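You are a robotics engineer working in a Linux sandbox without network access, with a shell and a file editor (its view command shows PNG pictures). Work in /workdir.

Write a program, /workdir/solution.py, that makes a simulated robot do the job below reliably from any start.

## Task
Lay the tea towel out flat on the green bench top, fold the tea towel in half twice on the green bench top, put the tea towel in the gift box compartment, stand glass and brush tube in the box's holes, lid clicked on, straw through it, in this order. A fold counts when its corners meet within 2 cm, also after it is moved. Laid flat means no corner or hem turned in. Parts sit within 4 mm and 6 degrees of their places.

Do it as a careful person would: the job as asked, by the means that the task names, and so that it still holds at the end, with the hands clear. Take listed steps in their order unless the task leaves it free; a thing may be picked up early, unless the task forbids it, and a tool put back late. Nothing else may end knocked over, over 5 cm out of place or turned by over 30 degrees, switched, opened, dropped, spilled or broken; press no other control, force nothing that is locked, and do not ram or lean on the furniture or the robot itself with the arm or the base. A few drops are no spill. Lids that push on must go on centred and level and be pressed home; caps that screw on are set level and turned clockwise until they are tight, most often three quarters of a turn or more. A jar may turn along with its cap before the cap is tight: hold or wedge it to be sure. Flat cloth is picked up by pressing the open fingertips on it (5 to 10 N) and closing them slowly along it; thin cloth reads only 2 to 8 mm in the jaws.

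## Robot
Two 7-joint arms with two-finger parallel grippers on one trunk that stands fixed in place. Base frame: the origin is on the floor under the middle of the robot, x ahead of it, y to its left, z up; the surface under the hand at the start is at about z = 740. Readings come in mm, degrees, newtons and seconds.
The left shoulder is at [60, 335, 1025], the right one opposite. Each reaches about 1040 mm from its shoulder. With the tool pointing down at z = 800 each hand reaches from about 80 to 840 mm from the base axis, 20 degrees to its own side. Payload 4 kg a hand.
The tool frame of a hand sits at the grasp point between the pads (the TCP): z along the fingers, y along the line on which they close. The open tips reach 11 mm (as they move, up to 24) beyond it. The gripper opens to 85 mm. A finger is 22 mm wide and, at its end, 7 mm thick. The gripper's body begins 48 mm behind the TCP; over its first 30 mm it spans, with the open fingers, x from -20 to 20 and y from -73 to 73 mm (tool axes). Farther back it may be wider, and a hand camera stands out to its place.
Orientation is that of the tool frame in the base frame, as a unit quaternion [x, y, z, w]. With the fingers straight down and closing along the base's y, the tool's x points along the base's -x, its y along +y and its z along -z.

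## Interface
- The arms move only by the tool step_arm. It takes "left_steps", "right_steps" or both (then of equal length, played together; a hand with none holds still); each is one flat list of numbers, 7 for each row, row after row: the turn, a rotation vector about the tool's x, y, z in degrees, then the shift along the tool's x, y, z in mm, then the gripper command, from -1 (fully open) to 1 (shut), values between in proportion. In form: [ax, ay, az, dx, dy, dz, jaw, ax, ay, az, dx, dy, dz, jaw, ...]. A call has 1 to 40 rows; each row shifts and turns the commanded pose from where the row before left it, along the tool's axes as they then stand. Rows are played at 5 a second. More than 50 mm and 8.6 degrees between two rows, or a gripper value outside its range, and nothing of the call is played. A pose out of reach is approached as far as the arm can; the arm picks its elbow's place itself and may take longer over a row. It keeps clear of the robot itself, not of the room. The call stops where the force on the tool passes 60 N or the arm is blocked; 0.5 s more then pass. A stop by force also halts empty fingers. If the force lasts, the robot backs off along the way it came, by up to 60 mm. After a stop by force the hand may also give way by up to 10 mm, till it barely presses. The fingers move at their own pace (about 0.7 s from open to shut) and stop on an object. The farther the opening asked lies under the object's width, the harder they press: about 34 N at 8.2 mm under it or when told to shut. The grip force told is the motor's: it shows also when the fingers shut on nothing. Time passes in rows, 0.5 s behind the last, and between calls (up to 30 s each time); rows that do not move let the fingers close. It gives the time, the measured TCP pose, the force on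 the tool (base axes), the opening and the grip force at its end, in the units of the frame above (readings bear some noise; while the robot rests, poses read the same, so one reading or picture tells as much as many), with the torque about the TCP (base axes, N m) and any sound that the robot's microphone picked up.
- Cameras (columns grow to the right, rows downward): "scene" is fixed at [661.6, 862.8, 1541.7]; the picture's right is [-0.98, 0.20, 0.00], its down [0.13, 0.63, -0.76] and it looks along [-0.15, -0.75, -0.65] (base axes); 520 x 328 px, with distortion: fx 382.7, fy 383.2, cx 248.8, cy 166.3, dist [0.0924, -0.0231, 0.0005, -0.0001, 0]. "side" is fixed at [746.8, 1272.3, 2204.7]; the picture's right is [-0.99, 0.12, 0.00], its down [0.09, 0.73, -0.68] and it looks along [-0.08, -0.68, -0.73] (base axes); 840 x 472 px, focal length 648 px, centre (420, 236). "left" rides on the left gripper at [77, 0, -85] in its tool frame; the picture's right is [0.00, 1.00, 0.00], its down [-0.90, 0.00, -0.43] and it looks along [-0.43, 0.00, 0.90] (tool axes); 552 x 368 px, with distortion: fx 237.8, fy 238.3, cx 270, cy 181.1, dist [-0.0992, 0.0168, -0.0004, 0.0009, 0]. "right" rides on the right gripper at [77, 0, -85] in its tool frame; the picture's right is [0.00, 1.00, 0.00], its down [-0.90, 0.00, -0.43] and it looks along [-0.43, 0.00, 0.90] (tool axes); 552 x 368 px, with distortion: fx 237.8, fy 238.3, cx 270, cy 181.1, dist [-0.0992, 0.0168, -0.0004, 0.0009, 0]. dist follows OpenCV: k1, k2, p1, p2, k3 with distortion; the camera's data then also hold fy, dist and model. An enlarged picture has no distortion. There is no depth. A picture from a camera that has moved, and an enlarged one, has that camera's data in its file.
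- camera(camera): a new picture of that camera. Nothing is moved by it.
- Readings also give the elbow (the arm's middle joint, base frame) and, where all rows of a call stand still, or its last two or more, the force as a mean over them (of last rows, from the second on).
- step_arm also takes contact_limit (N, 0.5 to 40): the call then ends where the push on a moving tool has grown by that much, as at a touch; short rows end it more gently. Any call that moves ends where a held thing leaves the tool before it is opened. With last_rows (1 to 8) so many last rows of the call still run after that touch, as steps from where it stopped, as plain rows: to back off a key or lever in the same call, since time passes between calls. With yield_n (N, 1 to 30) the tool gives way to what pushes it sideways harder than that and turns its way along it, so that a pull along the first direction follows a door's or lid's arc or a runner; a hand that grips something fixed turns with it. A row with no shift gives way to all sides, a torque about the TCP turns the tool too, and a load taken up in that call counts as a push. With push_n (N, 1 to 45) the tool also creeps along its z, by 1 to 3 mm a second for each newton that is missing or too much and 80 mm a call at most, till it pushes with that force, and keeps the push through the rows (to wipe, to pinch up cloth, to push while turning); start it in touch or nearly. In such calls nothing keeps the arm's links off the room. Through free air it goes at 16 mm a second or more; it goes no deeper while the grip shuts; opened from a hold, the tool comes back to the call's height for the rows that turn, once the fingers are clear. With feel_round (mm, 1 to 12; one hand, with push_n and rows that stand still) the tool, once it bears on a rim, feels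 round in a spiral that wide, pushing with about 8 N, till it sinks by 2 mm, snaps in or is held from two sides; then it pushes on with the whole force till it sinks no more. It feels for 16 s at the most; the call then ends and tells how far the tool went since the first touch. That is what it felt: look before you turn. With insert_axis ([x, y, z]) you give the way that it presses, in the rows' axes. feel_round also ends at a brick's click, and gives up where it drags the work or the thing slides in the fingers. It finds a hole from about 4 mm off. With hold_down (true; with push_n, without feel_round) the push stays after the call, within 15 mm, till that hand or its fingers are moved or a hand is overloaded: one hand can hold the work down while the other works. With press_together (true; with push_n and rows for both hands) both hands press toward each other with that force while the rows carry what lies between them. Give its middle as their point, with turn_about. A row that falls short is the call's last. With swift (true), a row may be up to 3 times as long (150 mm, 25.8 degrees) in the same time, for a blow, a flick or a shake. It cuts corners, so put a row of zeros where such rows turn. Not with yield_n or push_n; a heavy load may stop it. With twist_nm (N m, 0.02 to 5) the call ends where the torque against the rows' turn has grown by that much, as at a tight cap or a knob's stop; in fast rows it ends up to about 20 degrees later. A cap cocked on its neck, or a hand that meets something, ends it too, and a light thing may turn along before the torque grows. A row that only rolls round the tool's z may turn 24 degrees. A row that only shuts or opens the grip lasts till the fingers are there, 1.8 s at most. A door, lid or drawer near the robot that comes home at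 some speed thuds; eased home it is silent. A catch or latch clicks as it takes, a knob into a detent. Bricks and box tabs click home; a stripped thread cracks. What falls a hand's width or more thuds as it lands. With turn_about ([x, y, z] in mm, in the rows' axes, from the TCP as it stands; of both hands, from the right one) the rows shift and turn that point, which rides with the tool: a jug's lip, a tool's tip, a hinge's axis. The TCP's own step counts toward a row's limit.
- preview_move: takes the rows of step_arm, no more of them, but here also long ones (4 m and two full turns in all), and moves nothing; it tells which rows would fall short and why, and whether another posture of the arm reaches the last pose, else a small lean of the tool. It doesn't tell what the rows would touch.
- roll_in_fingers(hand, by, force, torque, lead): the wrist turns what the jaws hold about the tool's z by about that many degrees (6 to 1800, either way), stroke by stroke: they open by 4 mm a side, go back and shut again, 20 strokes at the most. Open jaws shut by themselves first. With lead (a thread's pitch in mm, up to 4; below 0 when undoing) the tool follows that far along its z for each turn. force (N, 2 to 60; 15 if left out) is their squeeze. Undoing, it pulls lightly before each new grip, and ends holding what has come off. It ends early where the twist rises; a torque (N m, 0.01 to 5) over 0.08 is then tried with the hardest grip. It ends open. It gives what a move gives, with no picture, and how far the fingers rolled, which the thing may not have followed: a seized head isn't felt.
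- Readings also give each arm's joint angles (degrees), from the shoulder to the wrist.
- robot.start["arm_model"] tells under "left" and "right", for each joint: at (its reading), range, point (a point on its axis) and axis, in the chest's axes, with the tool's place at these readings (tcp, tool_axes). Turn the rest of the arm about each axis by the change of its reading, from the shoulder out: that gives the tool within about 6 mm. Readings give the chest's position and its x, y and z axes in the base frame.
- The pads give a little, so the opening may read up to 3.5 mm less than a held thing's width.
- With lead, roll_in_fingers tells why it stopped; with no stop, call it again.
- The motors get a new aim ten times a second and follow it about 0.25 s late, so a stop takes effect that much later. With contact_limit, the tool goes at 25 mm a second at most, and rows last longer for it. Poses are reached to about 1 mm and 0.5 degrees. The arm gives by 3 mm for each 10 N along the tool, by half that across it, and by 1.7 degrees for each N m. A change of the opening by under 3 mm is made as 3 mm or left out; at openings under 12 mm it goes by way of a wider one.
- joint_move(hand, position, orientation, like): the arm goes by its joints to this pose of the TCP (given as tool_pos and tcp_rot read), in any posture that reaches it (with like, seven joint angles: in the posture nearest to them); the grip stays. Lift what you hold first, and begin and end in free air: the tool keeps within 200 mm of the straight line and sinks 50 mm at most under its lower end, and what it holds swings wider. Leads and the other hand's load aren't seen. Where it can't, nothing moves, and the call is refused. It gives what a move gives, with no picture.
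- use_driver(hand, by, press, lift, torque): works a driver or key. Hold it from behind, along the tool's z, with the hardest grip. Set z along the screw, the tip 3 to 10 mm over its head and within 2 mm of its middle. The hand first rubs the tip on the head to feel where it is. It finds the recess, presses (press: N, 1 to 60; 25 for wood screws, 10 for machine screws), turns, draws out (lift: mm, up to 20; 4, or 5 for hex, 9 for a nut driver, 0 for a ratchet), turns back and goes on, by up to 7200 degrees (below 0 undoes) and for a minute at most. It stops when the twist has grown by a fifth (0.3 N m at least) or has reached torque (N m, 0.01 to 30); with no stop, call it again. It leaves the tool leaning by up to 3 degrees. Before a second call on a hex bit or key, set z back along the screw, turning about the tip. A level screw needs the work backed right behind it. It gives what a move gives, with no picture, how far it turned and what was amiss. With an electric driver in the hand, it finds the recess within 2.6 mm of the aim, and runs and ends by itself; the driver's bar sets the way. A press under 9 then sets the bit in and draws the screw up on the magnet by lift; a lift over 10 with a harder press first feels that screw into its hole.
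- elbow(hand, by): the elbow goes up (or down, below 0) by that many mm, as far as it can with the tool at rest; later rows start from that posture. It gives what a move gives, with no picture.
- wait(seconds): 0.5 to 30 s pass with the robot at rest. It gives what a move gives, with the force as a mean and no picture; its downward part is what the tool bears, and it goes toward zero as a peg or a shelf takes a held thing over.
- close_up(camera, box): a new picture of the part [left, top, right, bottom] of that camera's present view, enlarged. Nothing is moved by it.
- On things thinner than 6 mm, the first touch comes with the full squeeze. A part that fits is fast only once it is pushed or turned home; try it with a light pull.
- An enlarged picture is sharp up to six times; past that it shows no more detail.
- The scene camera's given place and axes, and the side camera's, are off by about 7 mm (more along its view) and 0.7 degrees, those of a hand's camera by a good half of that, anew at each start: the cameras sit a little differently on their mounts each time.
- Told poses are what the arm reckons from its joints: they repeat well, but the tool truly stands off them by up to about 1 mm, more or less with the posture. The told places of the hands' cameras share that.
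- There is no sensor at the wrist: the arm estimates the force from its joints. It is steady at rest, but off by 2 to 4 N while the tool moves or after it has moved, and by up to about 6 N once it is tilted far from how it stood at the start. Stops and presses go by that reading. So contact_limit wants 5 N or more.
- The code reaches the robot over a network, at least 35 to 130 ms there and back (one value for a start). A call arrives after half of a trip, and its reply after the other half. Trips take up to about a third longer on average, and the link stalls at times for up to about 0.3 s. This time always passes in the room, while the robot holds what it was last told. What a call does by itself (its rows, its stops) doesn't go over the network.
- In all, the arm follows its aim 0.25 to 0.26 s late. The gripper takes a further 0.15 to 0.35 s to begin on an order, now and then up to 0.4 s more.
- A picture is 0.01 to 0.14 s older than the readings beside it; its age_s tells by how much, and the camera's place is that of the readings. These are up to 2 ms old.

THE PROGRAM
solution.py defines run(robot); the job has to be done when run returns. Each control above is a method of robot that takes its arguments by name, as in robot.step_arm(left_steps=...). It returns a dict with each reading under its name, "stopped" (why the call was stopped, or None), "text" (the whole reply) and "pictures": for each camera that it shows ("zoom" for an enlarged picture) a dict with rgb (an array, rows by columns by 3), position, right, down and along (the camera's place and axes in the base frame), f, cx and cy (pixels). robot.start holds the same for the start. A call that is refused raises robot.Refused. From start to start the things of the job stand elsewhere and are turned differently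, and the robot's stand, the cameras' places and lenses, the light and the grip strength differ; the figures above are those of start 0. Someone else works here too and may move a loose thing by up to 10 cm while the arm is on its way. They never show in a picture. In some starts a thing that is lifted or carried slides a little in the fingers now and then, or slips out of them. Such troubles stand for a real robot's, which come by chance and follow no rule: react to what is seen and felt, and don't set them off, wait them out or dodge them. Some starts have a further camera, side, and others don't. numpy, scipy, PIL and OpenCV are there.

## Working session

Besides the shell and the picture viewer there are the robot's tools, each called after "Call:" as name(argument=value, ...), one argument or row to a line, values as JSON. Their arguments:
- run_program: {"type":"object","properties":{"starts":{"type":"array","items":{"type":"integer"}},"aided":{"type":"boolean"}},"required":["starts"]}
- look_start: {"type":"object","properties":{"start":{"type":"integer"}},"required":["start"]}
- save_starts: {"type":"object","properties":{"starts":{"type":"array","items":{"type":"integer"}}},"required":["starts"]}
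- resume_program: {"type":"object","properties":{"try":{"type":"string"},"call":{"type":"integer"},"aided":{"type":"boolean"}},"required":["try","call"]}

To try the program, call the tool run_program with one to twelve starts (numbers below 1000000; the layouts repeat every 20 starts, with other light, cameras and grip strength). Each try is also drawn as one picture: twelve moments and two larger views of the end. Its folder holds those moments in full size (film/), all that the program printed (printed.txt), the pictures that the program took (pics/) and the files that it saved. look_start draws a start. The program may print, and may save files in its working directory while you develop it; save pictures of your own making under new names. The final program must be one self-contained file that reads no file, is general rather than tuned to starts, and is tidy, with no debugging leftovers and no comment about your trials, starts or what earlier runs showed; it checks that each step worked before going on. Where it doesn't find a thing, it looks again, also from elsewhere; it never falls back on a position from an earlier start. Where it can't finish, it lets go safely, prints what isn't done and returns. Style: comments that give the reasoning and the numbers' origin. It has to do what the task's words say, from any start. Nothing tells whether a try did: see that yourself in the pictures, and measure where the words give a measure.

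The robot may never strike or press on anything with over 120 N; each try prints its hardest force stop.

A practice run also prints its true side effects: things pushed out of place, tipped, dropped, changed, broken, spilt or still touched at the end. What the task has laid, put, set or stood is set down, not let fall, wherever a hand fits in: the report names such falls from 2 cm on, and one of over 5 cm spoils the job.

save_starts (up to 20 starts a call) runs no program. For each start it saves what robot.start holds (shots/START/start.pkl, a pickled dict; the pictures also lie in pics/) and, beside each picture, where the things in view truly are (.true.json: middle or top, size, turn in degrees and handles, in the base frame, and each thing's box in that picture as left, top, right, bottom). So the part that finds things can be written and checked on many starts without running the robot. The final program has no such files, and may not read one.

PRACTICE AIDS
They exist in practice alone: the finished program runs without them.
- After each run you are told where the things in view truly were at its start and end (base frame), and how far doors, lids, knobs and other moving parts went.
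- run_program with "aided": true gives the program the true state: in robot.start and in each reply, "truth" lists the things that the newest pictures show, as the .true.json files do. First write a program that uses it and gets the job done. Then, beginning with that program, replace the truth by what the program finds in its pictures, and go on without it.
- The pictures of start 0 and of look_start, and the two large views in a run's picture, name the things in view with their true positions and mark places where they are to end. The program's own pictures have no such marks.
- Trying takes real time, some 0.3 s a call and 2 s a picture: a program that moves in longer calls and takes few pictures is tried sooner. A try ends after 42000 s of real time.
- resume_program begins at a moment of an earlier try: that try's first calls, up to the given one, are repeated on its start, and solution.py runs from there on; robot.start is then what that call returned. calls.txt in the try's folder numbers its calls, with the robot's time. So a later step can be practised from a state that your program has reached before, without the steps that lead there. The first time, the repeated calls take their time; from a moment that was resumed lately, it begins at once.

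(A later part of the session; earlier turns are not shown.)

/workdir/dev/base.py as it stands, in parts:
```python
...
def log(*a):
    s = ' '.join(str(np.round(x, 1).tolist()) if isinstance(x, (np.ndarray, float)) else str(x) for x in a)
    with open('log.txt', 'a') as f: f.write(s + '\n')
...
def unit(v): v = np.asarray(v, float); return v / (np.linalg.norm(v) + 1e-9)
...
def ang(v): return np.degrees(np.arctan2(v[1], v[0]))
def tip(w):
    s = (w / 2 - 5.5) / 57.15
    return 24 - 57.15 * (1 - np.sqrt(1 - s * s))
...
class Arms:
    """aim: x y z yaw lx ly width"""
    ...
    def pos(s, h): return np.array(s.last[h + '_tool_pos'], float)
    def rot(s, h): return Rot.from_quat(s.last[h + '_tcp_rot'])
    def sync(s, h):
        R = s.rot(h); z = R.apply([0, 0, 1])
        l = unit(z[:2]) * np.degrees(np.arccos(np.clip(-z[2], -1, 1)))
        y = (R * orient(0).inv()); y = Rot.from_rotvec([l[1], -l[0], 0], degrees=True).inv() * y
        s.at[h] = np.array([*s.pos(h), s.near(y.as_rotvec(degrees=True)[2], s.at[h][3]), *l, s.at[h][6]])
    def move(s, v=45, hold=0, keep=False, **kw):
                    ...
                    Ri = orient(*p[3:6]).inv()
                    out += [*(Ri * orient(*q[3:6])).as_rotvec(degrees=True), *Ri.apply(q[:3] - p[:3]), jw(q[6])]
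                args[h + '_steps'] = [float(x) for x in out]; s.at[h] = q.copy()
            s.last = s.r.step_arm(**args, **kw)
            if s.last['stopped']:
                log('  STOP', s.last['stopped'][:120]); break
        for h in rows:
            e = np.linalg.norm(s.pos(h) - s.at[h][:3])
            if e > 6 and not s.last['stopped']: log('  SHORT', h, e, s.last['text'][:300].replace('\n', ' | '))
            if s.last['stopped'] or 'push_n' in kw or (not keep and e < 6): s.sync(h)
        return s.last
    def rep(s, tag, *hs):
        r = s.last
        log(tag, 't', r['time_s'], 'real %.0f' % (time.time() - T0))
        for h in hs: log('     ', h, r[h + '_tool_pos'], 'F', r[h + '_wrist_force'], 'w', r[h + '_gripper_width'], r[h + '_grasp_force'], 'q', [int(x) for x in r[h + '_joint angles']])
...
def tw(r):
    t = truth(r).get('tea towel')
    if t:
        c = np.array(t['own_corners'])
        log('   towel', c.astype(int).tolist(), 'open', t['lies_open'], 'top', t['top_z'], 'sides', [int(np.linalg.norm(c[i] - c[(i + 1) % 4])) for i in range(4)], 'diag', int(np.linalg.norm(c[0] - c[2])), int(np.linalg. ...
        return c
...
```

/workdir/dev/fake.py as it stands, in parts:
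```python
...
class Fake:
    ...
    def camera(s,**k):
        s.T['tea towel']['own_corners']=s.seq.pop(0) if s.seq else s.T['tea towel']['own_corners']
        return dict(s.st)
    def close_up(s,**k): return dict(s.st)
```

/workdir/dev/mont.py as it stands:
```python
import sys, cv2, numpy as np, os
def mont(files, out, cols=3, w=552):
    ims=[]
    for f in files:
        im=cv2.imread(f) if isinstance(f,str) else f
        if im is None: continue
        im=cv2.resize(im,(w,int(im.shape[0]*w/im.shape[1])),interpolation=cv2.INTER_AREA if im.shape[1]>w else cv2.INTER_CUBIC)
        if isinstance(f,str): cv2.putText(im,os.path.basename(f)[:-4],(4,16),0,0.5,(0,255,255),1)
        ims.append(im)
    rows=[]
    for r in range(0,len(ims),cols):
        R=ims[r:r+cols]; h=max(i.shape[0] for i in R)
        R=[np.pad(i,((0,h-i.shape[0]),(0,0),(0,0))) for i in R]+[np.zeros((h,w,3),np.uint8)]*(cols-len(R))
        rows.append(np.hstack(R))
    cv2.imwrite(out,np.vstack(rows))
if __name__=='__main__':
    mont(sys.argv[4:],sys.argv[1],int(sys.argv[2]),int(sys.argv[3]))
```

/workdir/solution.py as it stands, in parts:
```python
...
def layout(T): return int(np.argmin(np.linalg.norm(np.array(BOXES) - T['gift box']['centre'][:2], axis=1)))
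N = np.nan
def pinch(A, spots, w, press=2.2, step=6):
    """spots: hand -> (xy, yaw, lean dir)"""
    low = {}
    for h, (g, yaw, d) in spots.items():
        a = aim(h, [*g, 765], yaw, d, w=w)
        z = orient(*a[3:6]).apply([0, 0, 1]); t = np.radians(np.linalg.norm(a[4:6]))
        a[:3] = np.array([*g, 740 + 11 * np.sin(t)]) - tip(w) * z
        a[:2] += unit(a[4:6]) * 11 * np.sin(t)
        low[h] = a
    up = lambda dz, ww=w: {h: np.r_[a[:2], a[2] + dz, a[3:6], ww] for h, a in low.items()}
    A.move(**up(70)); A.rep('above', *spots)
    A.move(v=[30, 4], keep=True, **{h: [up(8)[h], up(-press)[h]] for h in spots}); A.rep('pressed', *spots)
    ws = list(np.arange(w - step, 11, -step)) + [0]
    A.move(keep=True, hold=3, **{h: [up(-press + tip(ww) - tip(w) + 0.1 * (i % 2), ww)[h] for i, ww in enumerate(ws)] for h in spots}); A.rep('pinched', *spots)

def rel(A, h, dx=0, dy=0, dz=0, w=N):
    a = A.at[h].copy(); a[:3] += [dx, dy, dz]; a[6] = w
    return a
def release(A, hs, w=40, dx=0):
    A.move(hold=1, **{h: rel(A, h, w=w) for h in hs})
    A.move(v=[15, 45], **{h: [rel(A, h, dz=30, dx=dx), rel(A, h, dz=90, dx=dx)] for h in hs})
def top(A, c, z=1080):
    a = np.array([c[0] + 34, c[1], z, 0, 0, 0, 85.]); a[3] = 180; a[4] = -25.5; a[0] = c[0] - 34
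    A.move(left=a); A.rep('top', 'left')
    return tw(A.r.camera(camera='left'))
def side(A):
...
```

```bash
cd /workdir; ls runs/004_start0 | head; for i in 0 1 2 3 4 5 6 7 8 9 10 11; do echo "== $i $(head -1 runs/004_start$i/log.txt | cut -c1-36)"; python3 - <<E
import re
L=open('runs/004_start$i/log.txt').read().split('\n')
out=[];tag=''
for l in L:
    if re.match(r'\S.* t [\d.]+ real',l): tag=l.split(' t ')[0]
    m=re.match(r'\s+(left|right) .* F \[.*, (.*)\] w (\S+) (\S+) q',l)
    if m and tag in('pinched','hang','diag','curtain','folded','folded2','lifted'): out.append(f"{tag[:4]}.{m[1][0]} {m[3]}/{float(m[4]):.0f}"+(f" Fz{float(m[2]):.0f}" if tag=='pinched' else ''))
    if 'STOP' in l or 'SHORT' in l: out.append('!!'+l[:28].strip())
print(' | '.join(out))
E
done
```

```text
calls.txt
film
film.png
log.txt
pics
printed.txt
solution.py
== 0 layout 0 W 24 STEP 6 INS 12 {'left':
pinc.l 2.0/12 Fz5 | hang.l 2.0/12 | pinc.r 0.0/23 Fz4 | diag.l 2.0/12 | diag.r 0.0/23 | !!SHORT left 6.3 time_s: 51. | !!SHORT left 6.7 time_s: 54. | pinc.l 0.0/27 Fz10 | !!STOP stopped in row 3 (lef | curt.l 0.0/27 | curt.r 0.0/23 | !!SHORT left 229.7 time_s: 6 | !!SHORT right 374.6 time_s: | !!SHORT left 240.8 time_s: 7 | !!SHORT right 415.2 time_s: | !!SHORT left 240.8 time_s: 7 | !!SHORT right 415.1 time_s: | pinc.r 0.0/27 Fz-0 | pinc.l 0.0/28 Fz-2 | !!SHORT left 244.5 time_s: 7 | !!SHORT right 363.4 time_s: | fold.l 0.0/27 | fold.r 0.0/27 | !!SHORT left 244.3 time_s: 7 | !!SHORT right 363.7 time_s: | !!SHORT left 259.3 time_s: 8 | !!SHORT right 319.5 time_s: | !!SHORT right 422.5 time_s: | !!SHORT left 343.7 time_s: 8 | !!SHORT left 219.0 time_s: 9 | !!SHORT left 216.9 time_s: 9 | !!SHORT left 217.0 time_s: 9 | pinc.l 0.0/26 Fz-2 | !!SHORT left 206.5 time_s: 9 | !!SHORT left 267.3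 time_s: 9 | fold.l 0.0/27 | !!SHORT left 267.2 time_s: 1 | !!SHORT left 249.2 time_s: 1 | !!SHORT left 184.6 time_s: 1 | !!SHORT left 209.3 time_s: 1 | !!SHORT left 215.3 time_s: 1 | !!SHORT left 215.2 time_s: 1 | pinc.l 0.0/27 Fz-0 | !!SHORT left 245.2 time_s: 1 | lift.l 0.0/27 | !!SHORT left 226.0 time_s: 1 | !!SHORT left 226.0 time_s: 1 | !!SHORT left 202.5 time_s: 1 | !!SHORT left 149.1 time_s: 1
== 1 layout 1 W 32 STEP 6 INS 12 {'left':
pinc.l 2.5/8 Fz5 | hang.l 2.5/8 | pinc.r 2.2/22 Fz6 | diag.l 2.2/8 | diag.r 2.2/21 | pinc.l 4.7/2 Fz10 | curt.l 0.0/18 | curt.r 2.2/22 | pinc.r 6.1/4 Fz8 | pinc.l 13.0/21 Fz8 | !!STOP stopped in row 4 (rig | fold.l 13.0/21 | fold.r 0.0/18 | pinc.l 6.1/4 Fz9 | fold.l 2.5/22 | !!SHORT left 8.7 time_s: 132 | !!SHORT left 11.7 time_s: 13 | pinc.l 14.4/20 Fz26 | lift.l 6.8/19
== 2 layout 2 W 40 STEP 6 INS 12 {'left':
pinc.l 2.4/36 Fz9 | hang.l 2.4/36 | pinc.r 0.0/29 Fz4 | diag.l 2.4/36 | diag.r 0.0/29 | !!SHORT left 6.7 time_s: 43. | !!SHORT left 6.8 time_s: 46. | pinc.l 2.0/36 Fz9 | curt.l 2.0/36 | curt.r 0.0/29 | !!SHORT left 242.5 time_s: 6 | !!SHORT right 377.1 time_s: | !!SHORT left 252.7 time_s: 6 | !!SHORT right 430.5 time_s: | !!SHORT left 253.4 time_s: 7 | !!SHORT right 429.4 time_s: | pinc.r 0.0/29 Fz-1 | pinc.l 0.0/27 Fz0 | !!SHORT left 187.9 time_s: 7 | !!SHORT right 410.0 time_s: | fold.l 0.0/27 | fold.r 0.0/29 | !!SHORT left 187.9 time_s: 7 | !!SHORT right 409.6 time_s: | !!SHORT left 180.9 time_s: 7 | !!SHORT right 343.0 time_s: | !!SHORT right 441.8 time_s: | !!SHORT left 329.2 time_s: 8 | !!SHORT left 228.6 time_s: 8 | !!SHORT left 236.9 time_s: 9 | !!SHORT left 236.6 time_s: 9 | pinc.l 0.0/29 Fz0 | !!SHORT left 234.0 time_s: 9 | !!SHORT left 278.5 time_s: 9 | fold.l 0.0/29 | !!SHORT left 279.4 time_s: 1 | !!SHORT left 262.9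 time_s: 1 | !!SHORT left 198.6 time_s: 1 | !!SHORT left 237.5 time_s: 1 | !!SHORT left 247.3 time_s: 1 | !!SHORT left 246.3 time_s: 1 | pinc.l 0.0/29 Fz1 | !!SHORT left 219.8 time_s: 1 | lift.l 0.0/29 | !!SHORT left 288.9 time_s: 1 | !!SHORT left 288.8 time_s: 1 | !!SHORT left 266.2 time_s: 1 | !!SHORT left 186.6 time_s: 1
== 3 layout 3 W 24 STEP 40 INS 12 {'left'
pinc.l 2.0/34 Fz4 | hang.l 2.0/34 | pinc.r 2.0/34 Fz4 | diag.l 2.0/33 | diag.r 2.0/34 | pinc.l 0.0/26 Fz8 | curt.l 0.0/26 | curt.r 2.0/34 | pinc.r 10.4/34 Fz6 | pinc.l 0.0/27 Fz8 | !!STOP stopped in row 3 (lef | fold.l 0.0/27 | fold.r 2.0/6 | !!SHORT left 6.4 time_s: 82. | pinc.l 0.0/26 Fz12 | fold.l 0.0/26 | !!SHORT left 7.9 time_s: 95. | !!SHORT left 9.0 time_s: 101 | pinc.l 1.2/8 Fz18 | lift.l 1.2/8
== 4 layout 4 W 32 STEP 40 INS 12 {'left'
pinc.l 2.1/34 Fz6 | hang.l 1.7/34 | pinc.r 1.7/31 Fz4 | diag.l 1.7/34 | diag.r 1.7/31 | pinc.l 0.0/2 Fz9 | curt.l 0.0/0 | curt.r 1.7/31 | !!SHORT right 6.5 time_s: 65 | !!SHORT right 6.3 time_s: 71 | pinc.r 2.7/9 Fz8 | pinc.l 2.3/34 Fz7 | fold.l 2.3/34 | fold.r 2.1/8 | !!SHORT left 8.3 time_s: 88. | !!SHORT left 8.0 time_s: 94. | pinc.l 5.7/5 Fz19 | !!STOP stopped in row 4 (lef | fold.l 0.0/28 | !!SHORT left 7.8 time_s: 108 | !!SHORT left 7.8 time_s: 109 | pinc.l 3.1/7 Fz22 | !!STOP stopped in row 4 (lef | lift.l 0.0/10 | !!STOP stopped in row 6 (lef
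== 5 layout 5 W 40 STEP 40 INS 12 {'left'
pinc.l 2.1/35 Fz7 | hang.l 1.7/35 | pinc.r 2.3/12 Fz6 | diag.l 1.7/35 | diag.r 2.3/11 | pinc.l 0.0/13 Fz6 | curt.l 0.0/28 | curt.r 2.3/12 | !!SHORT right 6.1 time_s: 63 | !!SHORT right 7.7 time_s: 65 | pinc.r 2.7/15 Fz9 | pinc.l 2.1/35 Fz7 | !!STOP stopped in row 12 (le | fold.l 2.1/35 | fold.r 2.7/16 | !!SHORT left 7.5 time_s: 82. | !!SHORT left 7.7 time_s: 83. | pinc.l 2.7/35 Fz18 | fold.l 2.7/35 | !!SHORT left 6.1 time_s: 95. | !!SHORT left 7.8 time_s: 97. | pinc.l 4.0/17 Fz15 | lift.l 3.6/34
== 6 layout 6 W 24 STEP 6 INS 22 {'left':
pinc.l 2.4/9 Fz4 | hang.l 2.4/9 | pinc.r 8.8/31 Fz4 | !!STOP stopped in row 12 (le | diag.l 0.0/0 | diag.r 2.8/10 | !!SHORT left 6.3 time_s: 63. | pinc.l 0.0/27 Fz12 | curt.l 0.0/28 | curt.r 2.8/10 | !!SHORT right 6.8 time_s: 72 | !!SHORT right 8.1 time_s: 75 | !!STOP stopped in row 8 (rig | !!STOP stopped in row 4 (rig | !!STOP stopped in row 3 (lef | pinc.r 10.8/0 Fz1 | pinc.l 11.9/0 Fz-0 | !!SHORT right 10.4 time_s: 9 | fold.l 0.0/29 | fold.r 0.0/29 | !!SHORT right 10.2 time_s: 9 | !!SHORT right 10.2 time_s: 9 | !!SHORT right 19.3 time_s: 9 | !!SHORT left 10.0 time_s: 10 | !!SHORT left 6.9 time_s: 102 | !!SHORT left 6.1 time_s: 112 | pinc.l 1.0/2 Fz17 | !!SHORT left 7.6 time_s: 115 | fold.l 0.7/0 | pinc.l 0.0/24 Fz8 | !!STOP stopped in row 3 (lef | lift.l 0.0/25 | !!STOP stopped in row 5 (lef
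== 7 layout 7 W 32 STEP 6 INS 22 {'left':
pinc.l 3.2/3 Fz5 | hang.l 2.8/3 | pinc.r 2.4/32 Fz6 | diag.l 2.8/3 | diag.r 2.4/33 | pinc.l 0.0/27 Fz5 | !!SHORT right 6.2 time_s: 58 | curt.l 0.0/26 | curt.r 2.4/33 | !!SHORT right 8.7 time_s: 85 | pinc.r 6.9/29 Fz11 | pinc.l 5.6/7 Fz9 | !!SHORT left 164.6 time_s: 8 | !!SHORT right 109.8 time_s: | fold.l 1.5/33 | fold.r 2.4/14 | !!SHORT left 163.6 time_s: 8 | !!SHORT right 109.3 time_s: | !!SHORT left 164.9 time_s: 9 | !!SHORT right 111.0 time_s: | !!SHORT right 98.1 time_s: 9 | !!SHORT left 147.0 time_s: 9 | !!SHORT left 147.0 time_s: 9 | !!SHORT left 147.0 time_s: 9 | !!SHORT left 147.0 time_s: 1 | pinc.l 0.0/26 Fz0 | !!SHORT left 146.8 time_s: 1 | !!SHORT left 146.3 time_s: 1 | fold.l 0.0/26 | !!SHORT left 146.8 time_s: 1 | !!SHORT left 146.8 time_s: 1 | !!SHORT left 146.4 time_s: 1 | !!SHORT left 147.3 time_s: 1 | !!SHORT left 146.4 time_s: 1 | !!SHORT left 147.1 time_s: 1 | pinc.l 0.0/27 Fz0 | !!SHORT left 146.4 time_s: 1 | lift.l 0.0/26 | !!SHORT left 146.0 time_s: 1 | !!SHORT left 146.0 time_s: 1 | !!SHORT left 146.7 time_s: 1 | !!SHORT left 146.1 time_s: 1
== 8 layout 8 W 40 STEP 6 INS 22 {'left':
pinc.l 1.5/23 Fz7 | hang.l 1.5/24 | pinc.r 4.0/10 Fz6 | diag.l 1.5/24 | diag.r 4.0/11 | pinc.l 2.4/28 Fz9 | !!SHORT left 8.2 time_s: 60. | !!SHORT right 8.3 time_s: 60 | curt.l 2.0/28 | curt.r 4.0/10 | pinc.r 7.3/4 Fz6 | pinc.l 2.0/27 Fz8 | !!STOP stopped in row 5 (rig | fold.l 2.0/27 | fold.r 0.0/20 | pinc.l 6.4/3 Fz7 | fold.l 2.4/28 | pinc.l 0.0/23 Fz7 | lift.l 0.0/23
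== 9 layout 9 W 24 STEP 40 INS 22 {'left'
pinc.l 2.1/24 Fz4 | hang.l 2.1/24 | pinc.r 2.1/24 Fz4 | diag.l 2.1/24 | diag.r 2.1/24 | pinc.l 0.0/13 Fz9 | curt.l 0.0/12 | curt.r 2.1/24 | pinc.r 0.0/20 Fz6 | pinc.l 0.0/20 Fz6 | !!STOP stopped in row 10 (ri | fold.l 0.0/20 | fold.r 0.0/19 | !!SHORT left 6.3 time_s: 84. | !!SHORT left 6.2 time_s: 90. | pinc.l 6.0/5 Fz13 | !!STOP stopped in row 4 (lef | !!STOP stopped in row 10 (le | fold.l 0.0/20 | !!SHORT left 6.5 time_s: 102 | !!SHORT left 7.3 time_s: 104 | pinc.l 2.1/24 Fz14 | lift.l 2.1/24
== 10 layout 10 W 32 STEP 40 INS 22 {'left
pinc.l 2.8/42 Fz5 | hang.l 2.8/42 | pinc.r 2.4/13 Fz4 | diag.l 2.8/42 | diag.r 2.4/12 | pinc.l 0.0/34 Fz9 | curt.l 0.0/34 | curt.r 2.4/12 | !!SHORT right 6.1 time_s: 64 | !!SHORT right 6.7 time_s: 70 | pinc.r 4.5/8 Fz7 | pinc.l 1.0/42 Fz7 | !!STOP stopped in row 12 (ri | fold.l 1.0/42 | fold.r 2.1/42 | !!SHORT left 7.3 time_s: 86. | !!SHORT left 8.4 time_s: 92. | pinc.l 5.6/6 Fz18 | fold.l 2.1/42 | !!SHORT left 7.7 time_s: 108 | !!SHORT left 8.2 time_s: 109 | pinc.l 6.3/9 Fz22 | lift.l 3.1/42
== 11 layout 11 W 40 STEP 40 INS 22 {'left
pinc.l 2.0/32 Fz5 | hang.l 1.7/32 | pinc.r 0.0/25 Fz3 | !!STOP stopped in row 3 (rig | diag.l 1.7/32 | diag.r 0.0/26 | pinc.l 2.3/12 Fz16 | curt.l 1.2/8 | curt.r 0.0/26 | !!STOP stopped in row 14 (le | !!SHORT left 274.1 time_s: 6 | !!SHORT right 452.1 time_s: | !!SHORT left 288.7 time_s: 6 | !!SHORT right 476.4 time_s: | !!SHORT left 287.7 time_s: 6 | !!SHORT right 475.5 time_s: | pinc.r 0.0/26 Fz-2 | pinc.l 0.0/24 Fz2 | !!SHORT left 311.3 time_s: 7 | !!SHORT right 453.7 time_s: | fold.l 0.0/25 | fold.r 0.0/26 | !!SHORT left 311.3 time_s: 7 | !!SHORT right 453.6 time_s: | !!SHORT left 254.0 time_s: 7 | !!SHORT right 432.0 time_s: | !!SHORT right 461.1 time_s: | !!SHORT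 left 355.2 time_s: 8 | !!SHORT left 384.3 time_s: 8 | !!SHORT left 391.7 time_s: 8 | !!SHORT left 391.9 time_s: 9 | pinc.l 0.0/26 Fz3 | !!SHORT left 394.6 time_s: 9 | !!SHORT left 439.3 time_s: 9 | fold.l 0.0/25 | !!SHORT left 439.7 time_s: 9 | !!SHORT left 424.9 time_s: 9 | !!SHORT left 335.1 time_s: 1 | !!SHORT left 384.4 time_s: 1 | !!SHORT left 393.4 time_s: 1 | !!SHORT left 393.1 time_s: 1 | pinc.l 0.0/25 Fz2 | !!SHORT left 433.3 time_s: 1 | lift.l 0.0/25 | !!SHORT left 342.1 time_s: 1 | !!SHORT left 341.9 time_s: 1 | !!SHORT left 319.4 time_s: 1 | !!SHORT left 329.5 time_s: 1
```

```bash
cd /workdir; P=runs/004_start8/pics; python3 dev/mont.py v/m.png 4 440 $(ls $P/*.png | tail -n +5); sed -n 2,42p runs/004_start8/log.txt | cut -c1-170
```

```text
   towel [[553, 548, 760], [540, 455, 747], [389, 351, 741], [433, 521, 775]] open 0.2 top 832.0 sides [94, 183, 178, 123] diag 257 128
above t 7.5 real 21
      left [540.5, 534.4, 831.9] F [-1.1, 0.7, 2.3] w 40.5 0.0 q [-9, 42, 22, 88, -19, 53, -7]
pressed t 9.3 real 30
      left [540.5, 534.0, 762.4] F [-0.5, -1.7, 6.0] w 40.7 0.8 q [-11, 48, 20, 91, -22, 43, -5]
pinched t 13.4 real 63
      left [541.2, 534.4, 764.1] F [-1.7, -0.8, 7.1] w 1.5 23.4 q [-11, 48, 20, 90, -21, 44, -6]
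hang t 17.4 real 113
      left [418.0, 289.4, 1300.0] F [0.4, -0.5, -0.1] w 1.5 23.7 q [20, -11, 9, 76, 3, 84, -99]
laid t 22.0 real 160
      left [421.3, 789.1, 789.5] F [0.2, -0.4, 0.4] w 1.5 23.8 q [-31, 56, 40, 75, -38, 61, -11]
   towel [[421, 806, 790], [393, 553, 741], [469, 332, 741], [411, 486, 745]] open 0.4 top 803.0 sides [259, 233, 164, 323] diag 478 69
   towel [[421, 806, 790], [393, 553, 741], [469, 332, 741], [411, 486, 745]] open 0.4 top 803.0 sides [259, 233, 164, 323] diag 478 69
above t 23.8 real 178
      right [466.9, 345.5, 836.8] F [0.1, 1.0, 1.6] w 40.0 0.0 q [45, 70, -36, 33, 25, 62, 27]
pressed t 25.6 real 192
      right [467.5, 346.4, 764.8] F [-0.4, -0.9, 5.6] w 40.5 1.6 q [45, 75, -35, 37, 25, 55, 27]
pinched t 38.1 real 300
      right [467.6, 347.0, 766.5] F [0.0, 0.1, 5.7] w 4.0 10.3 q [45, 75, -35, 36, 25, 55, 27]
diag t 40.7 real 323
      left [612.0, 739.4, 1029.7] F [-2.4, -1.5, 0.7] w 1.5 23.6 q [-25, 52, 43, 33, -35, 91, -42]
      right [610.0, 245.3, 1028.5] F [1.0, 2.5, 1.8] w 4.0 10.9 q [37, 54, -32, 36, 31, 64, 33]
   towel [[612, 757, 1032], [612, 564, 811], [614, 240, 1020], [636, 384, 849]] open 0.1 top 1042.0 sides [293, 385, 224, 416] diag 517 185
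diag laid t 43.8 real 351
      left [309.5, 740.5, 778.8] F [1.6, -2.3, 1.4] w 1.5 23.0 q [-34, 47, 38, 100, -39, 46, 2]
      right [310.0, 245.9, 779.9] F [0.5, 0.8, 1.3] w 4.0 10.6 q [54, 61, -28, 62, 28, 62, 6]
top t 50.7 real 407
      left [426.0, 544.5, 1029.6] F [1.1, 0.6, -1.8] w 85.1 0.1 q [-8, 35, 27, 68, -1, 100, 34]
   towel [[248, 702, 741], [489, 562, 741], [312, 237, 773], [460, 372, 744]] open 0.6 top 784.0 sides [278, 371, 202, 392] diag 470 192
above t 52.5 real 425
      left [468.4, 556.6, 831.8] F [0.4, -0.1, 1.2] w 40.0 0.0 q [-13, 37, 24, 99, -19, 47, 30]
pressed t 54.4 real 440
      left [470.2, 556.4, 764.2] F [-2.1, 1.6, 12.7] w 40.0 1.0 q [-15, 44, 21, 102, -25, 37, 35]
pinched t 57.3 real 466
      left [471.1, 557.1, 765.6] F [-0.7, 0.9, 9.0] w 2.4 27.8 q [-15, 44, 21, 102, -25, 37, 35]
  SHORT left 8.2 time_s: 60.9 | left_tool_pos: [642.7, 637.3, 1079.7] | left_tcp_rot: [0.709, 0.7, 0.078, 0.032] | left_wrist_force: [-2.1, -10.8, 0.2] | left_mean force:
  SHORT right 8.3 time_s: 60.9 | left_tool_pos: [642.7, 637.3, 1079.7] | left_tcp_rot: [0.709, 0.7, 0.078, 0.032] | left_wrist_force: [-2.1, -10.8, 0.2] | left_mean force
curtain t 60.9 real 499
      left [642.7, 637.3, 1079.7] F [-2.1, -10.8, 0.2] w 2.0 27.7 q [-17, 47, 41, 33, -33, 95, -50]
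      right [637.1, 252.8, 1079.5] F [-0.3, 11.3, -1.0] w 4.0 9.7 q [36, 52, -31, 34, 30, 60, 35]
   towel [[614, 643, 803], [639, 676, 1057], [642, 248, 1071], [686, 271, 872]] open 0.1 top 1086.0 sides [257, 428, 205, 385] diag 478 447
```

View /workdir/v/m.png

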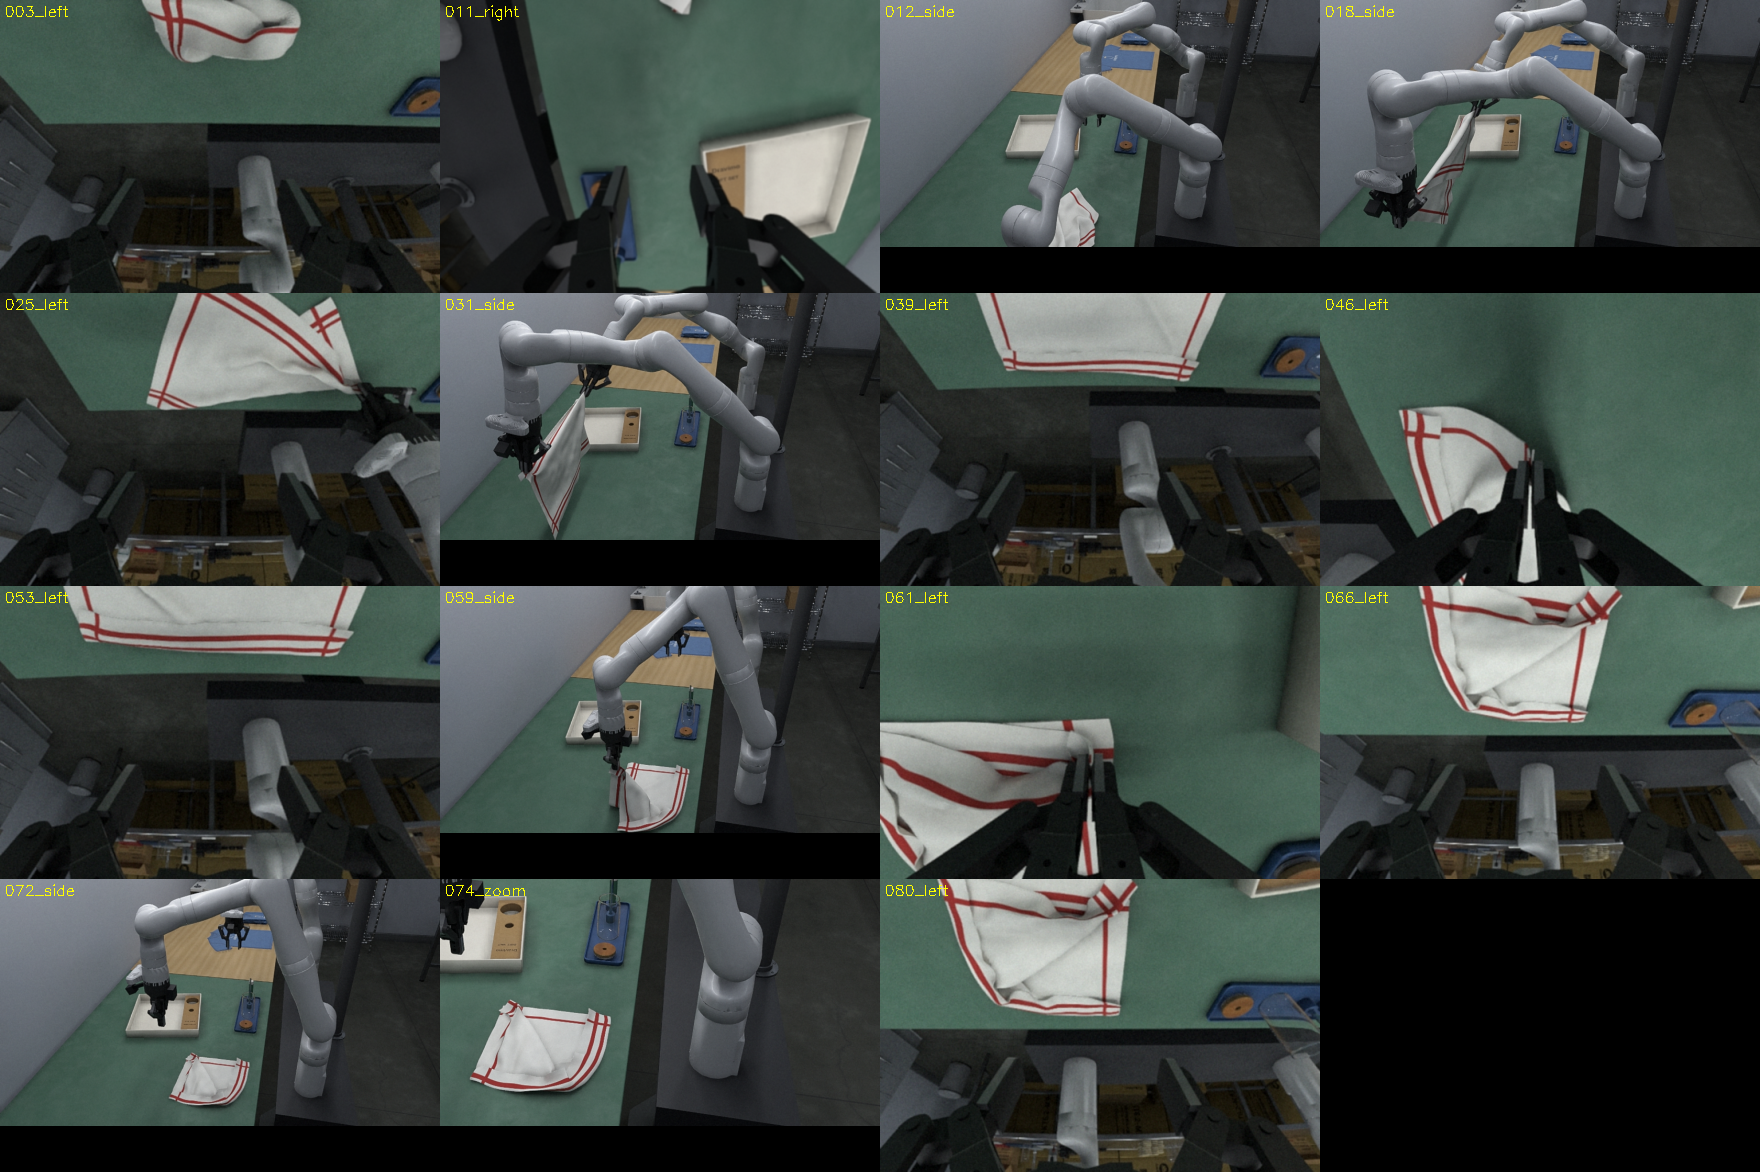

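```bash
cd /workdir; grep -n -m1 -B7 -A6 'SHORT left 2' runs/004_start2/log.txt | cut -c1-330; echo; grep -h STOP runs/004_start*/log.txt | sed 's/.*hand): //' | sort | uniq -c; sed -n 18,34p runs/004_start2/calls.txt | paste -sd' '; python3 dev/mont.py v/m.png 4 440 runs/004_start2/film/*.png
```

```text
44-   towel [[660, 681, 850], [597, 794, 951], [668, 780, 769], [642, 689, 741]] open 0.1 top 1074.0 sides [164, 195, 98, 110] diag 128 239
45-curtain laid t 53.5 real 456
46-      left [284.3, 731.0, 772.5] F [1.1, -0.6, -0.6] w 2.0 35.8 q [-42, 44, 28, 104, -32, 39, 0]
47-      right [284.8, 332.0, 773.1] F [-0.3, -0.9, 1.1] w 0.0 28.4 q [66, 71, -19, 34, 19, 75, 11]
48-top t 63.1 real 488
49-      left [396.2, 530.8, 1079.6] F [-0.2, -1.6, 0.9] w 85.2 0.1 q [-12, 28, 18, 69, 4, 105, 31]
50-   towel [[446, 646, 741], [368, 767, 741], [552, 794, 748], [568, 722, 741]] open 0.4 top 781.0 sides [143, 186, 74, 143] diag 182 205
51:  SHORT left 242.5 time_s: 66.0 | left_tool_pos: [449.4, 615.9, 990.9] | left_tcp_rot: [0.939, 0.312, -0.136, -0.047] | left_wrist_force: [-0.2, -0.5, 0.8] | left_moment: [0.25, 0.04, -0.19] | left_gripper_width: 69.2 | left_grasp_force: 0.0 | left_joint angles: [-17.1, 37.8, 26.8, 67.9, -5.1, 90.1, 4.5] | left_elbow: [306.9,
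52-  SHORT right 377.1 time_s: 66.0 | left_tool_pos: [449.4, 615.9, 990.9] | left_tcp_rot: [0.939, 0.312, -0.136, -0.047] | left_wrist_force: [-0.2, -0.5, 0.8] | left_moment: [0.25, 0.04, -0.19] | left_gripper_width: 69.2 | left_grasp_force: 0.0 | left_joint angles: [-17.1, 37.8, 26.8, 67.9, -5.1, 90.1, 4.5] | left_elbow: [306.9
53-above t 66.0 real 494
54-      right [436.6, 377.5, 911.8] F [-0.6, -0.4, -1.1] w 40.0 0.2 q [55, 76, -28, 2, 12, 86, 36]
55-      left [449.4, 615.9, 990.9] F [-0.2, -0.5, 0.8] w 69.2 0.0 q [-17, 37, 26, 67, -5, 90, 4]
56-  SHORT left 252.7 time_s: 68.0 | left_tool_pos: [429.3, 616.2, 921.6] | left_tcp_rot: [0.939, 0.312, -0.136, -0.047] | left_wrist_force: [-0.5, -1.7, 0.5] | left_moment: [0.43, -0.25, -0.11] | left_gripper_width: 40.4 | left_grasp_force: 0.0 | left_joint angles: [-17.3, 39.1, 26.1, 79.3, -5.5, 77.5, 5.0] | left_elbow: [313.0
57-  SHORT right 430.5 time_s: 68.0 | left_tool_pos: [429.3, 616.2, 921.6] | left_tcp_rot: [0.939, 0.312, -0.136, -0.047] | left_wrist_force: [-0.5, -1.7, 0.5] | left_moment: [0.43, -0.25, -0.11] | left_gripper_width: 40.4 | left_grasp_force: 0.0 | left_joint angles: [-17.3, 39.1, 26.1, 79.3, -5.5, 77.5, 5.0] | left_elbow: [313.

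      4 the arm was blocked (hand on the other arm); the commanded pose is now the measured one
      1 the force on the tool passed its limit at 60 N (the readings are from after the stop) (han
      1 the force on the tool passed its limit at 60 N (the readings are from after the stop); th
      1 the force on the tool passed its limit at 64 N (the readings are from after the stop); the
      1 the force on the tool passed its limit at 71 N (the readings are from after the stop) (ha
      1 the force on the tool passed its limit at 91 N (the readings are from after the stop); the
     11 the held thing left the tool; the commanded pose is now the measured one
18 39.2 s step_arm 19 39.2 s camera 20 41.6 s step_arm 21 43.4 s step_arm 22 46.2 s step_arm 23 49.6 s step_arm 24 49.7 s camera 25 53.5 s step_arm 26 55.0 s step_arm 27 57.1 s step_arm 28 59.4 s step_arm 29 63.1 s step_arm 30 63.2 s camera 31 66.0 s step_arm 32 68.0 s step_arm 33 71.1 s step_arm 34 75.2 s step_arm
```

View /workdir/v/m.png

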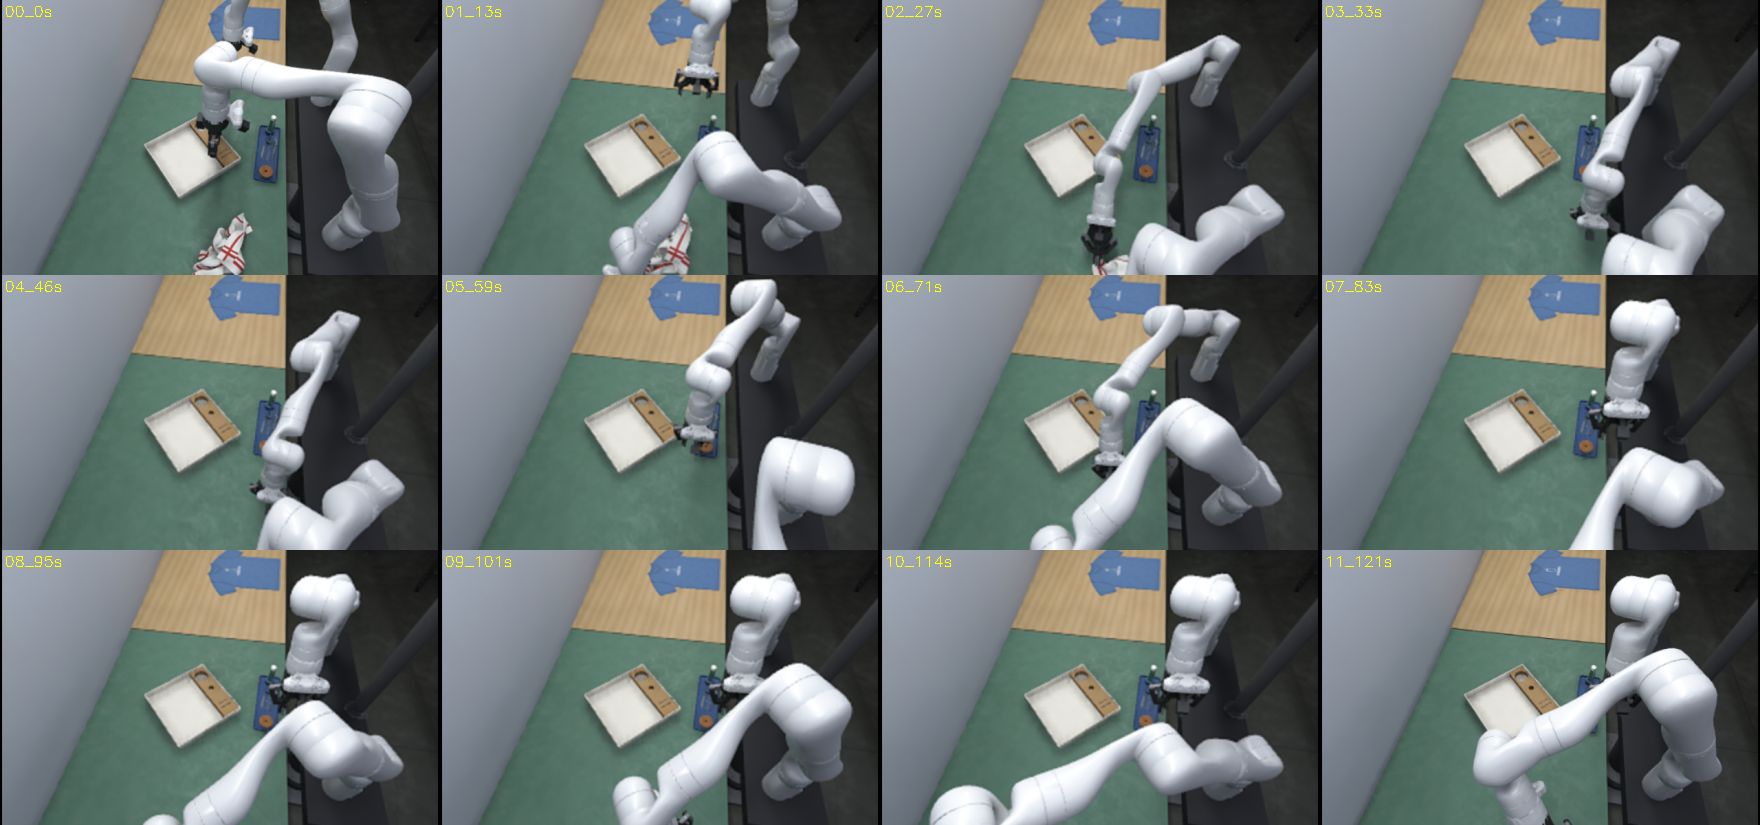

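```bash
cd /workdir; sed -n 24,32p runs/004_start8/calls.txt | paste -sd' '; sed -n 43,50p runs/004_start8/log.txt | cut -c1-150
python3 - <<'E'
s=open('dev/base.py').read()
s=s.replace("""            if e > 6 and not s.last['stopped']: log('  SHORT', h, e, s.last['text'][:300].replace('\\n', ' | '))
            if s.last['stopped'] or 'push_n' in kw or (not keep and e < 6): s.sync(h)""","""            if e > 12 and not s.last['stopped']: log('  SHORT', h, e, s.last['text'][-300:].replace('\\n', ' | '))
            if s.last['stopped'] or 'push_n' in kw or not keep or e > 12: s.sync(h)""")
s+='''
N = np.nan
def rel(A, h, dx=0, dy=0, dz=0, w=N):
    a = A.at[h].copy(); a[:3] += [dx, dy, dz]; a[6] = w
    return a
def project(pic, P):
    d = np.atleast_2d(P) - pic['position']
    x, y = d @ pic['right'] / (d @ pic['along']), d @ pic['down'] / (d @ pic['along'])
    k = pic.get('dist', np.zeros(5)); r2 = x * x + y * y; g = 1 + k[0] * r2 + k[1] * r2 * r2
    return np.stack([pic['cx'] + pic['f'] * x * g, pic['cy'] + pic.get('fy', pic['f']) * y * g], -1)
def campic(A, h):
    R = A.rot(h)
    return dict(position=A.pos(h) + R.apply([77, 0, -85]), right=R.apply([0, 1, 0]), down=R.apply([-.9023, 0, -.4312]), along=R.apply([-.4312, 0, .9023]), f=237.8, cx=270, cy=181.1, dist=[-.0992, .0168])
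def zoom(A, h, P, half=60):
    pic = campic(A, h); u, v = project(pic, P)[0]; s = max(46, 237.8 * half / np.linalg.norm(np.array(P) - pic['position']))
    u = np.clip(u, s, 551 - s); v = np.clip(v, s * 2 / 3, 367 - s * 2 / 3)
    return A.r.close_up(camera=h, box=[int(u - s), int(v - s * 2 / 3), int(u + s), int(v + s * 2 / 3)])
def save(name, r):
    p = list(r['pictures'].values())[0]
    cv2.imwrite(name + '.jpg', p['rgb'][:, :, ::-1]); return r
def top(A, c, z=1080):
    A.move(left=[c[0] + 34, c[1], z, 180, 25.5, 0, 85])
    return tw(A.r.camera(camera='left'))
def side(A):
    return tw(A.r.camera(camera='side'))
'''
open('dev/base.py','w').write(s)
E
cat > dev/exp3.py <<'E'
def run(robot):
    A = Arms(robot); log(A.at)
    A.move(left=[450 + 34, 450, 1050, 180, 25.5, 0, 85]); c = tw(save('a0', robot.camera(camera='left')))
    V = [(24, 10, 2.2), (40, 18, 2.2), (40, 10, 2.2), (30, 22, 2.2), (18, 7, 2.2), (30, 13, 1.0), (60, 2, 2.2), (30, 13, 3.5)]
    for i, (W, ins, pr) in enumerate(V):
        far = c[np.argsort(c[:, 0])[2:], :2]; far = far[np.argsort(far[:, 1])]; u = unit(far[1] - far[0]); f = np.array([-u[1], u[0]])
        s = [15, 130, 250][i % 3]
        g = far[1] - s * u + ins * f
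        z = 740 + tip(W)
        yaw = 180 + ang(u)
        A.move(left=[[*g, 830, yaw, 0, 0, W], [*g, z + 8, yaw, 0, 0, W]], right=[500, 150, 860, -90, 0, 75, 85])
        A.move(left=[*g, z - pr, yaw, 0, 0, W], v=4, keep=True); A.rep(f'V{i} {W} {ins} {pr} pressed', 'left')
        P = [*g, 755]
        save(f'v{i}a', zoom(A, 'right', P))
        A.move(left=[*g, 740 + 24 - pr, yaw, 0, 0, 0], keep=True, hold=3); A.rep('closed', 'left')
        save(f'v{i}b', zoom(A, 'right', P))
        A.move(left=rel(A, 'left', dz=30), v=10, keep=True); A.rep('lifted', 'left')
        save(f'v{i}c', zoom(A, 'right', P))
        A.move(left=[*g, 768, yaw, 0, 0, N], v=10, keep=True)
        A.move(left=[rel(A, 'left', w=W + 10), rel(A, 'left', dz=10, w=W + 10), rel(A, 'left', dz=70, w=W + 10)]); A.rep('released', 'left')
        c = tw(save(f'v{i}d', zoom(A, 'right', P)))
    A.move(right=[400, 0, 1000, -90, 0, 25, 85], left=[450 + 34, 450, 1050, 180, 25.5, 0, 85]); c = tw(save('a1', robot.camera(camera='left')))
E
cat dev/base.py dev/exp3.py > solution.py
```

```text
24 61.1 s camera 25 65.7 s step_arm 26 68.1 s step_arm 27 69.5 s step_arm 28 71.6 s step_arm 29 74.6 s step_arm 30 74.8 s camera 31 77.9 s step_arm 32 79.7 s step_arm
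curtain laid t 65.7 real 545
      left [285.3, 643.7, 770.9] F [-1.2, 1.5, 0.3] w 0.0 19.3 q [-31, 39, 33, 118, -40, 33, 3]
      right [285.2, 244.1, 772.7] F [0.3, 0.0, 0.0] w 4.0 10.3 q [55, 61, -29, 64, 28, 61, 4]
top t 74.6 real 577
      left [395.9, 444.6, 1079.9] F [0.9, 0.3, 1.1] w 85.1 0.0 q [3, 24, 27, 75, 0, 105, 24]
   towel [[513, 651, 741], [326, 640, 744], [301, 228, 760], [480, 220, 746]] open 0.8 top 760.0 sides [187, 413, 179, 432] diag 473 447
above t 77.9 real 584
      right [458.0, 237.9, 832.9] F [0.3, -0.1, 1.3] w 40.0 0.1 q [48, 68, -27, 33, 25, 81, 22]
```

Call:
resume_program(
  try="runs/004_start8",
  call=30,
  aided=true,
)

```text
start 8: the program ran to its end; ended at 161 s after 84 calls; force stops 0; side effects: none; picture: runs/005_start8/film.png
truly, at the start (base frame, mm): tea towel middle [455.0, 444.0, 768.0], its own corners [[553.0, 548.0, 760.0], [540.0, 455.0, 747.0], [389.0, 351.0, 741.0], [433.0, 521.0, 775.0]], 18% lying open; green bench top top [630.0, 230.0, 740.0], turned 90.0 degrees; gift box compartment top [709.0, 21.0, 744.0], turned 11.0 degrees; gift box middle [674.0, 14.0, 760.0], turned 11.0 degrees; gift glass middle [317.0, -59.0, 801.0], turned 91.0 degrees; short steel straw middle [318.0, -129.0, 822.0], turned 91.0 degrees; green brush tube middle [319.0, -185.0, 801.0], turned 91.0 degrees; dark gift lid middle [315.0, 23.0, 753.0], turned 91.0 degrees; narrow parts tray middle [317.0, -77.0, 754.0], turned -89.0 degrees
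truly, at the end (base frame, mm): tea towel middle [418.0, 442.0, 743.0], its own corners [[594.0, 599.0, 754.0], [422.0, 653.0, 743.0], [312.0, 249.0, 761.0], [501.0, 230.0, 744.0]], 75% lying open; green bench top top [630.0, 230.0, 740.0], turned 90.0 degrees; gift box compartment top [709.0, 21.0, 744.0], turned 11.0 degrees; gift box middle [674.0, 14.0, 760.0], turned 11.0 degrees; gift glass middle [317.0, -59.0, 801.0], turned 91.0 degrees; short steel straw middle [318.0, -129.0, 822.0], turned 91.0 degrees; green brush tube middle [319.0, -185.0, 801.0], turned 91.0 degrees; dark gift lid middle [315.0, 23.0, 753.0], turned 91.0 degrees; narrow parts tray middle [317.0, -77.0, 754.0], turned -89.0 degrees
```

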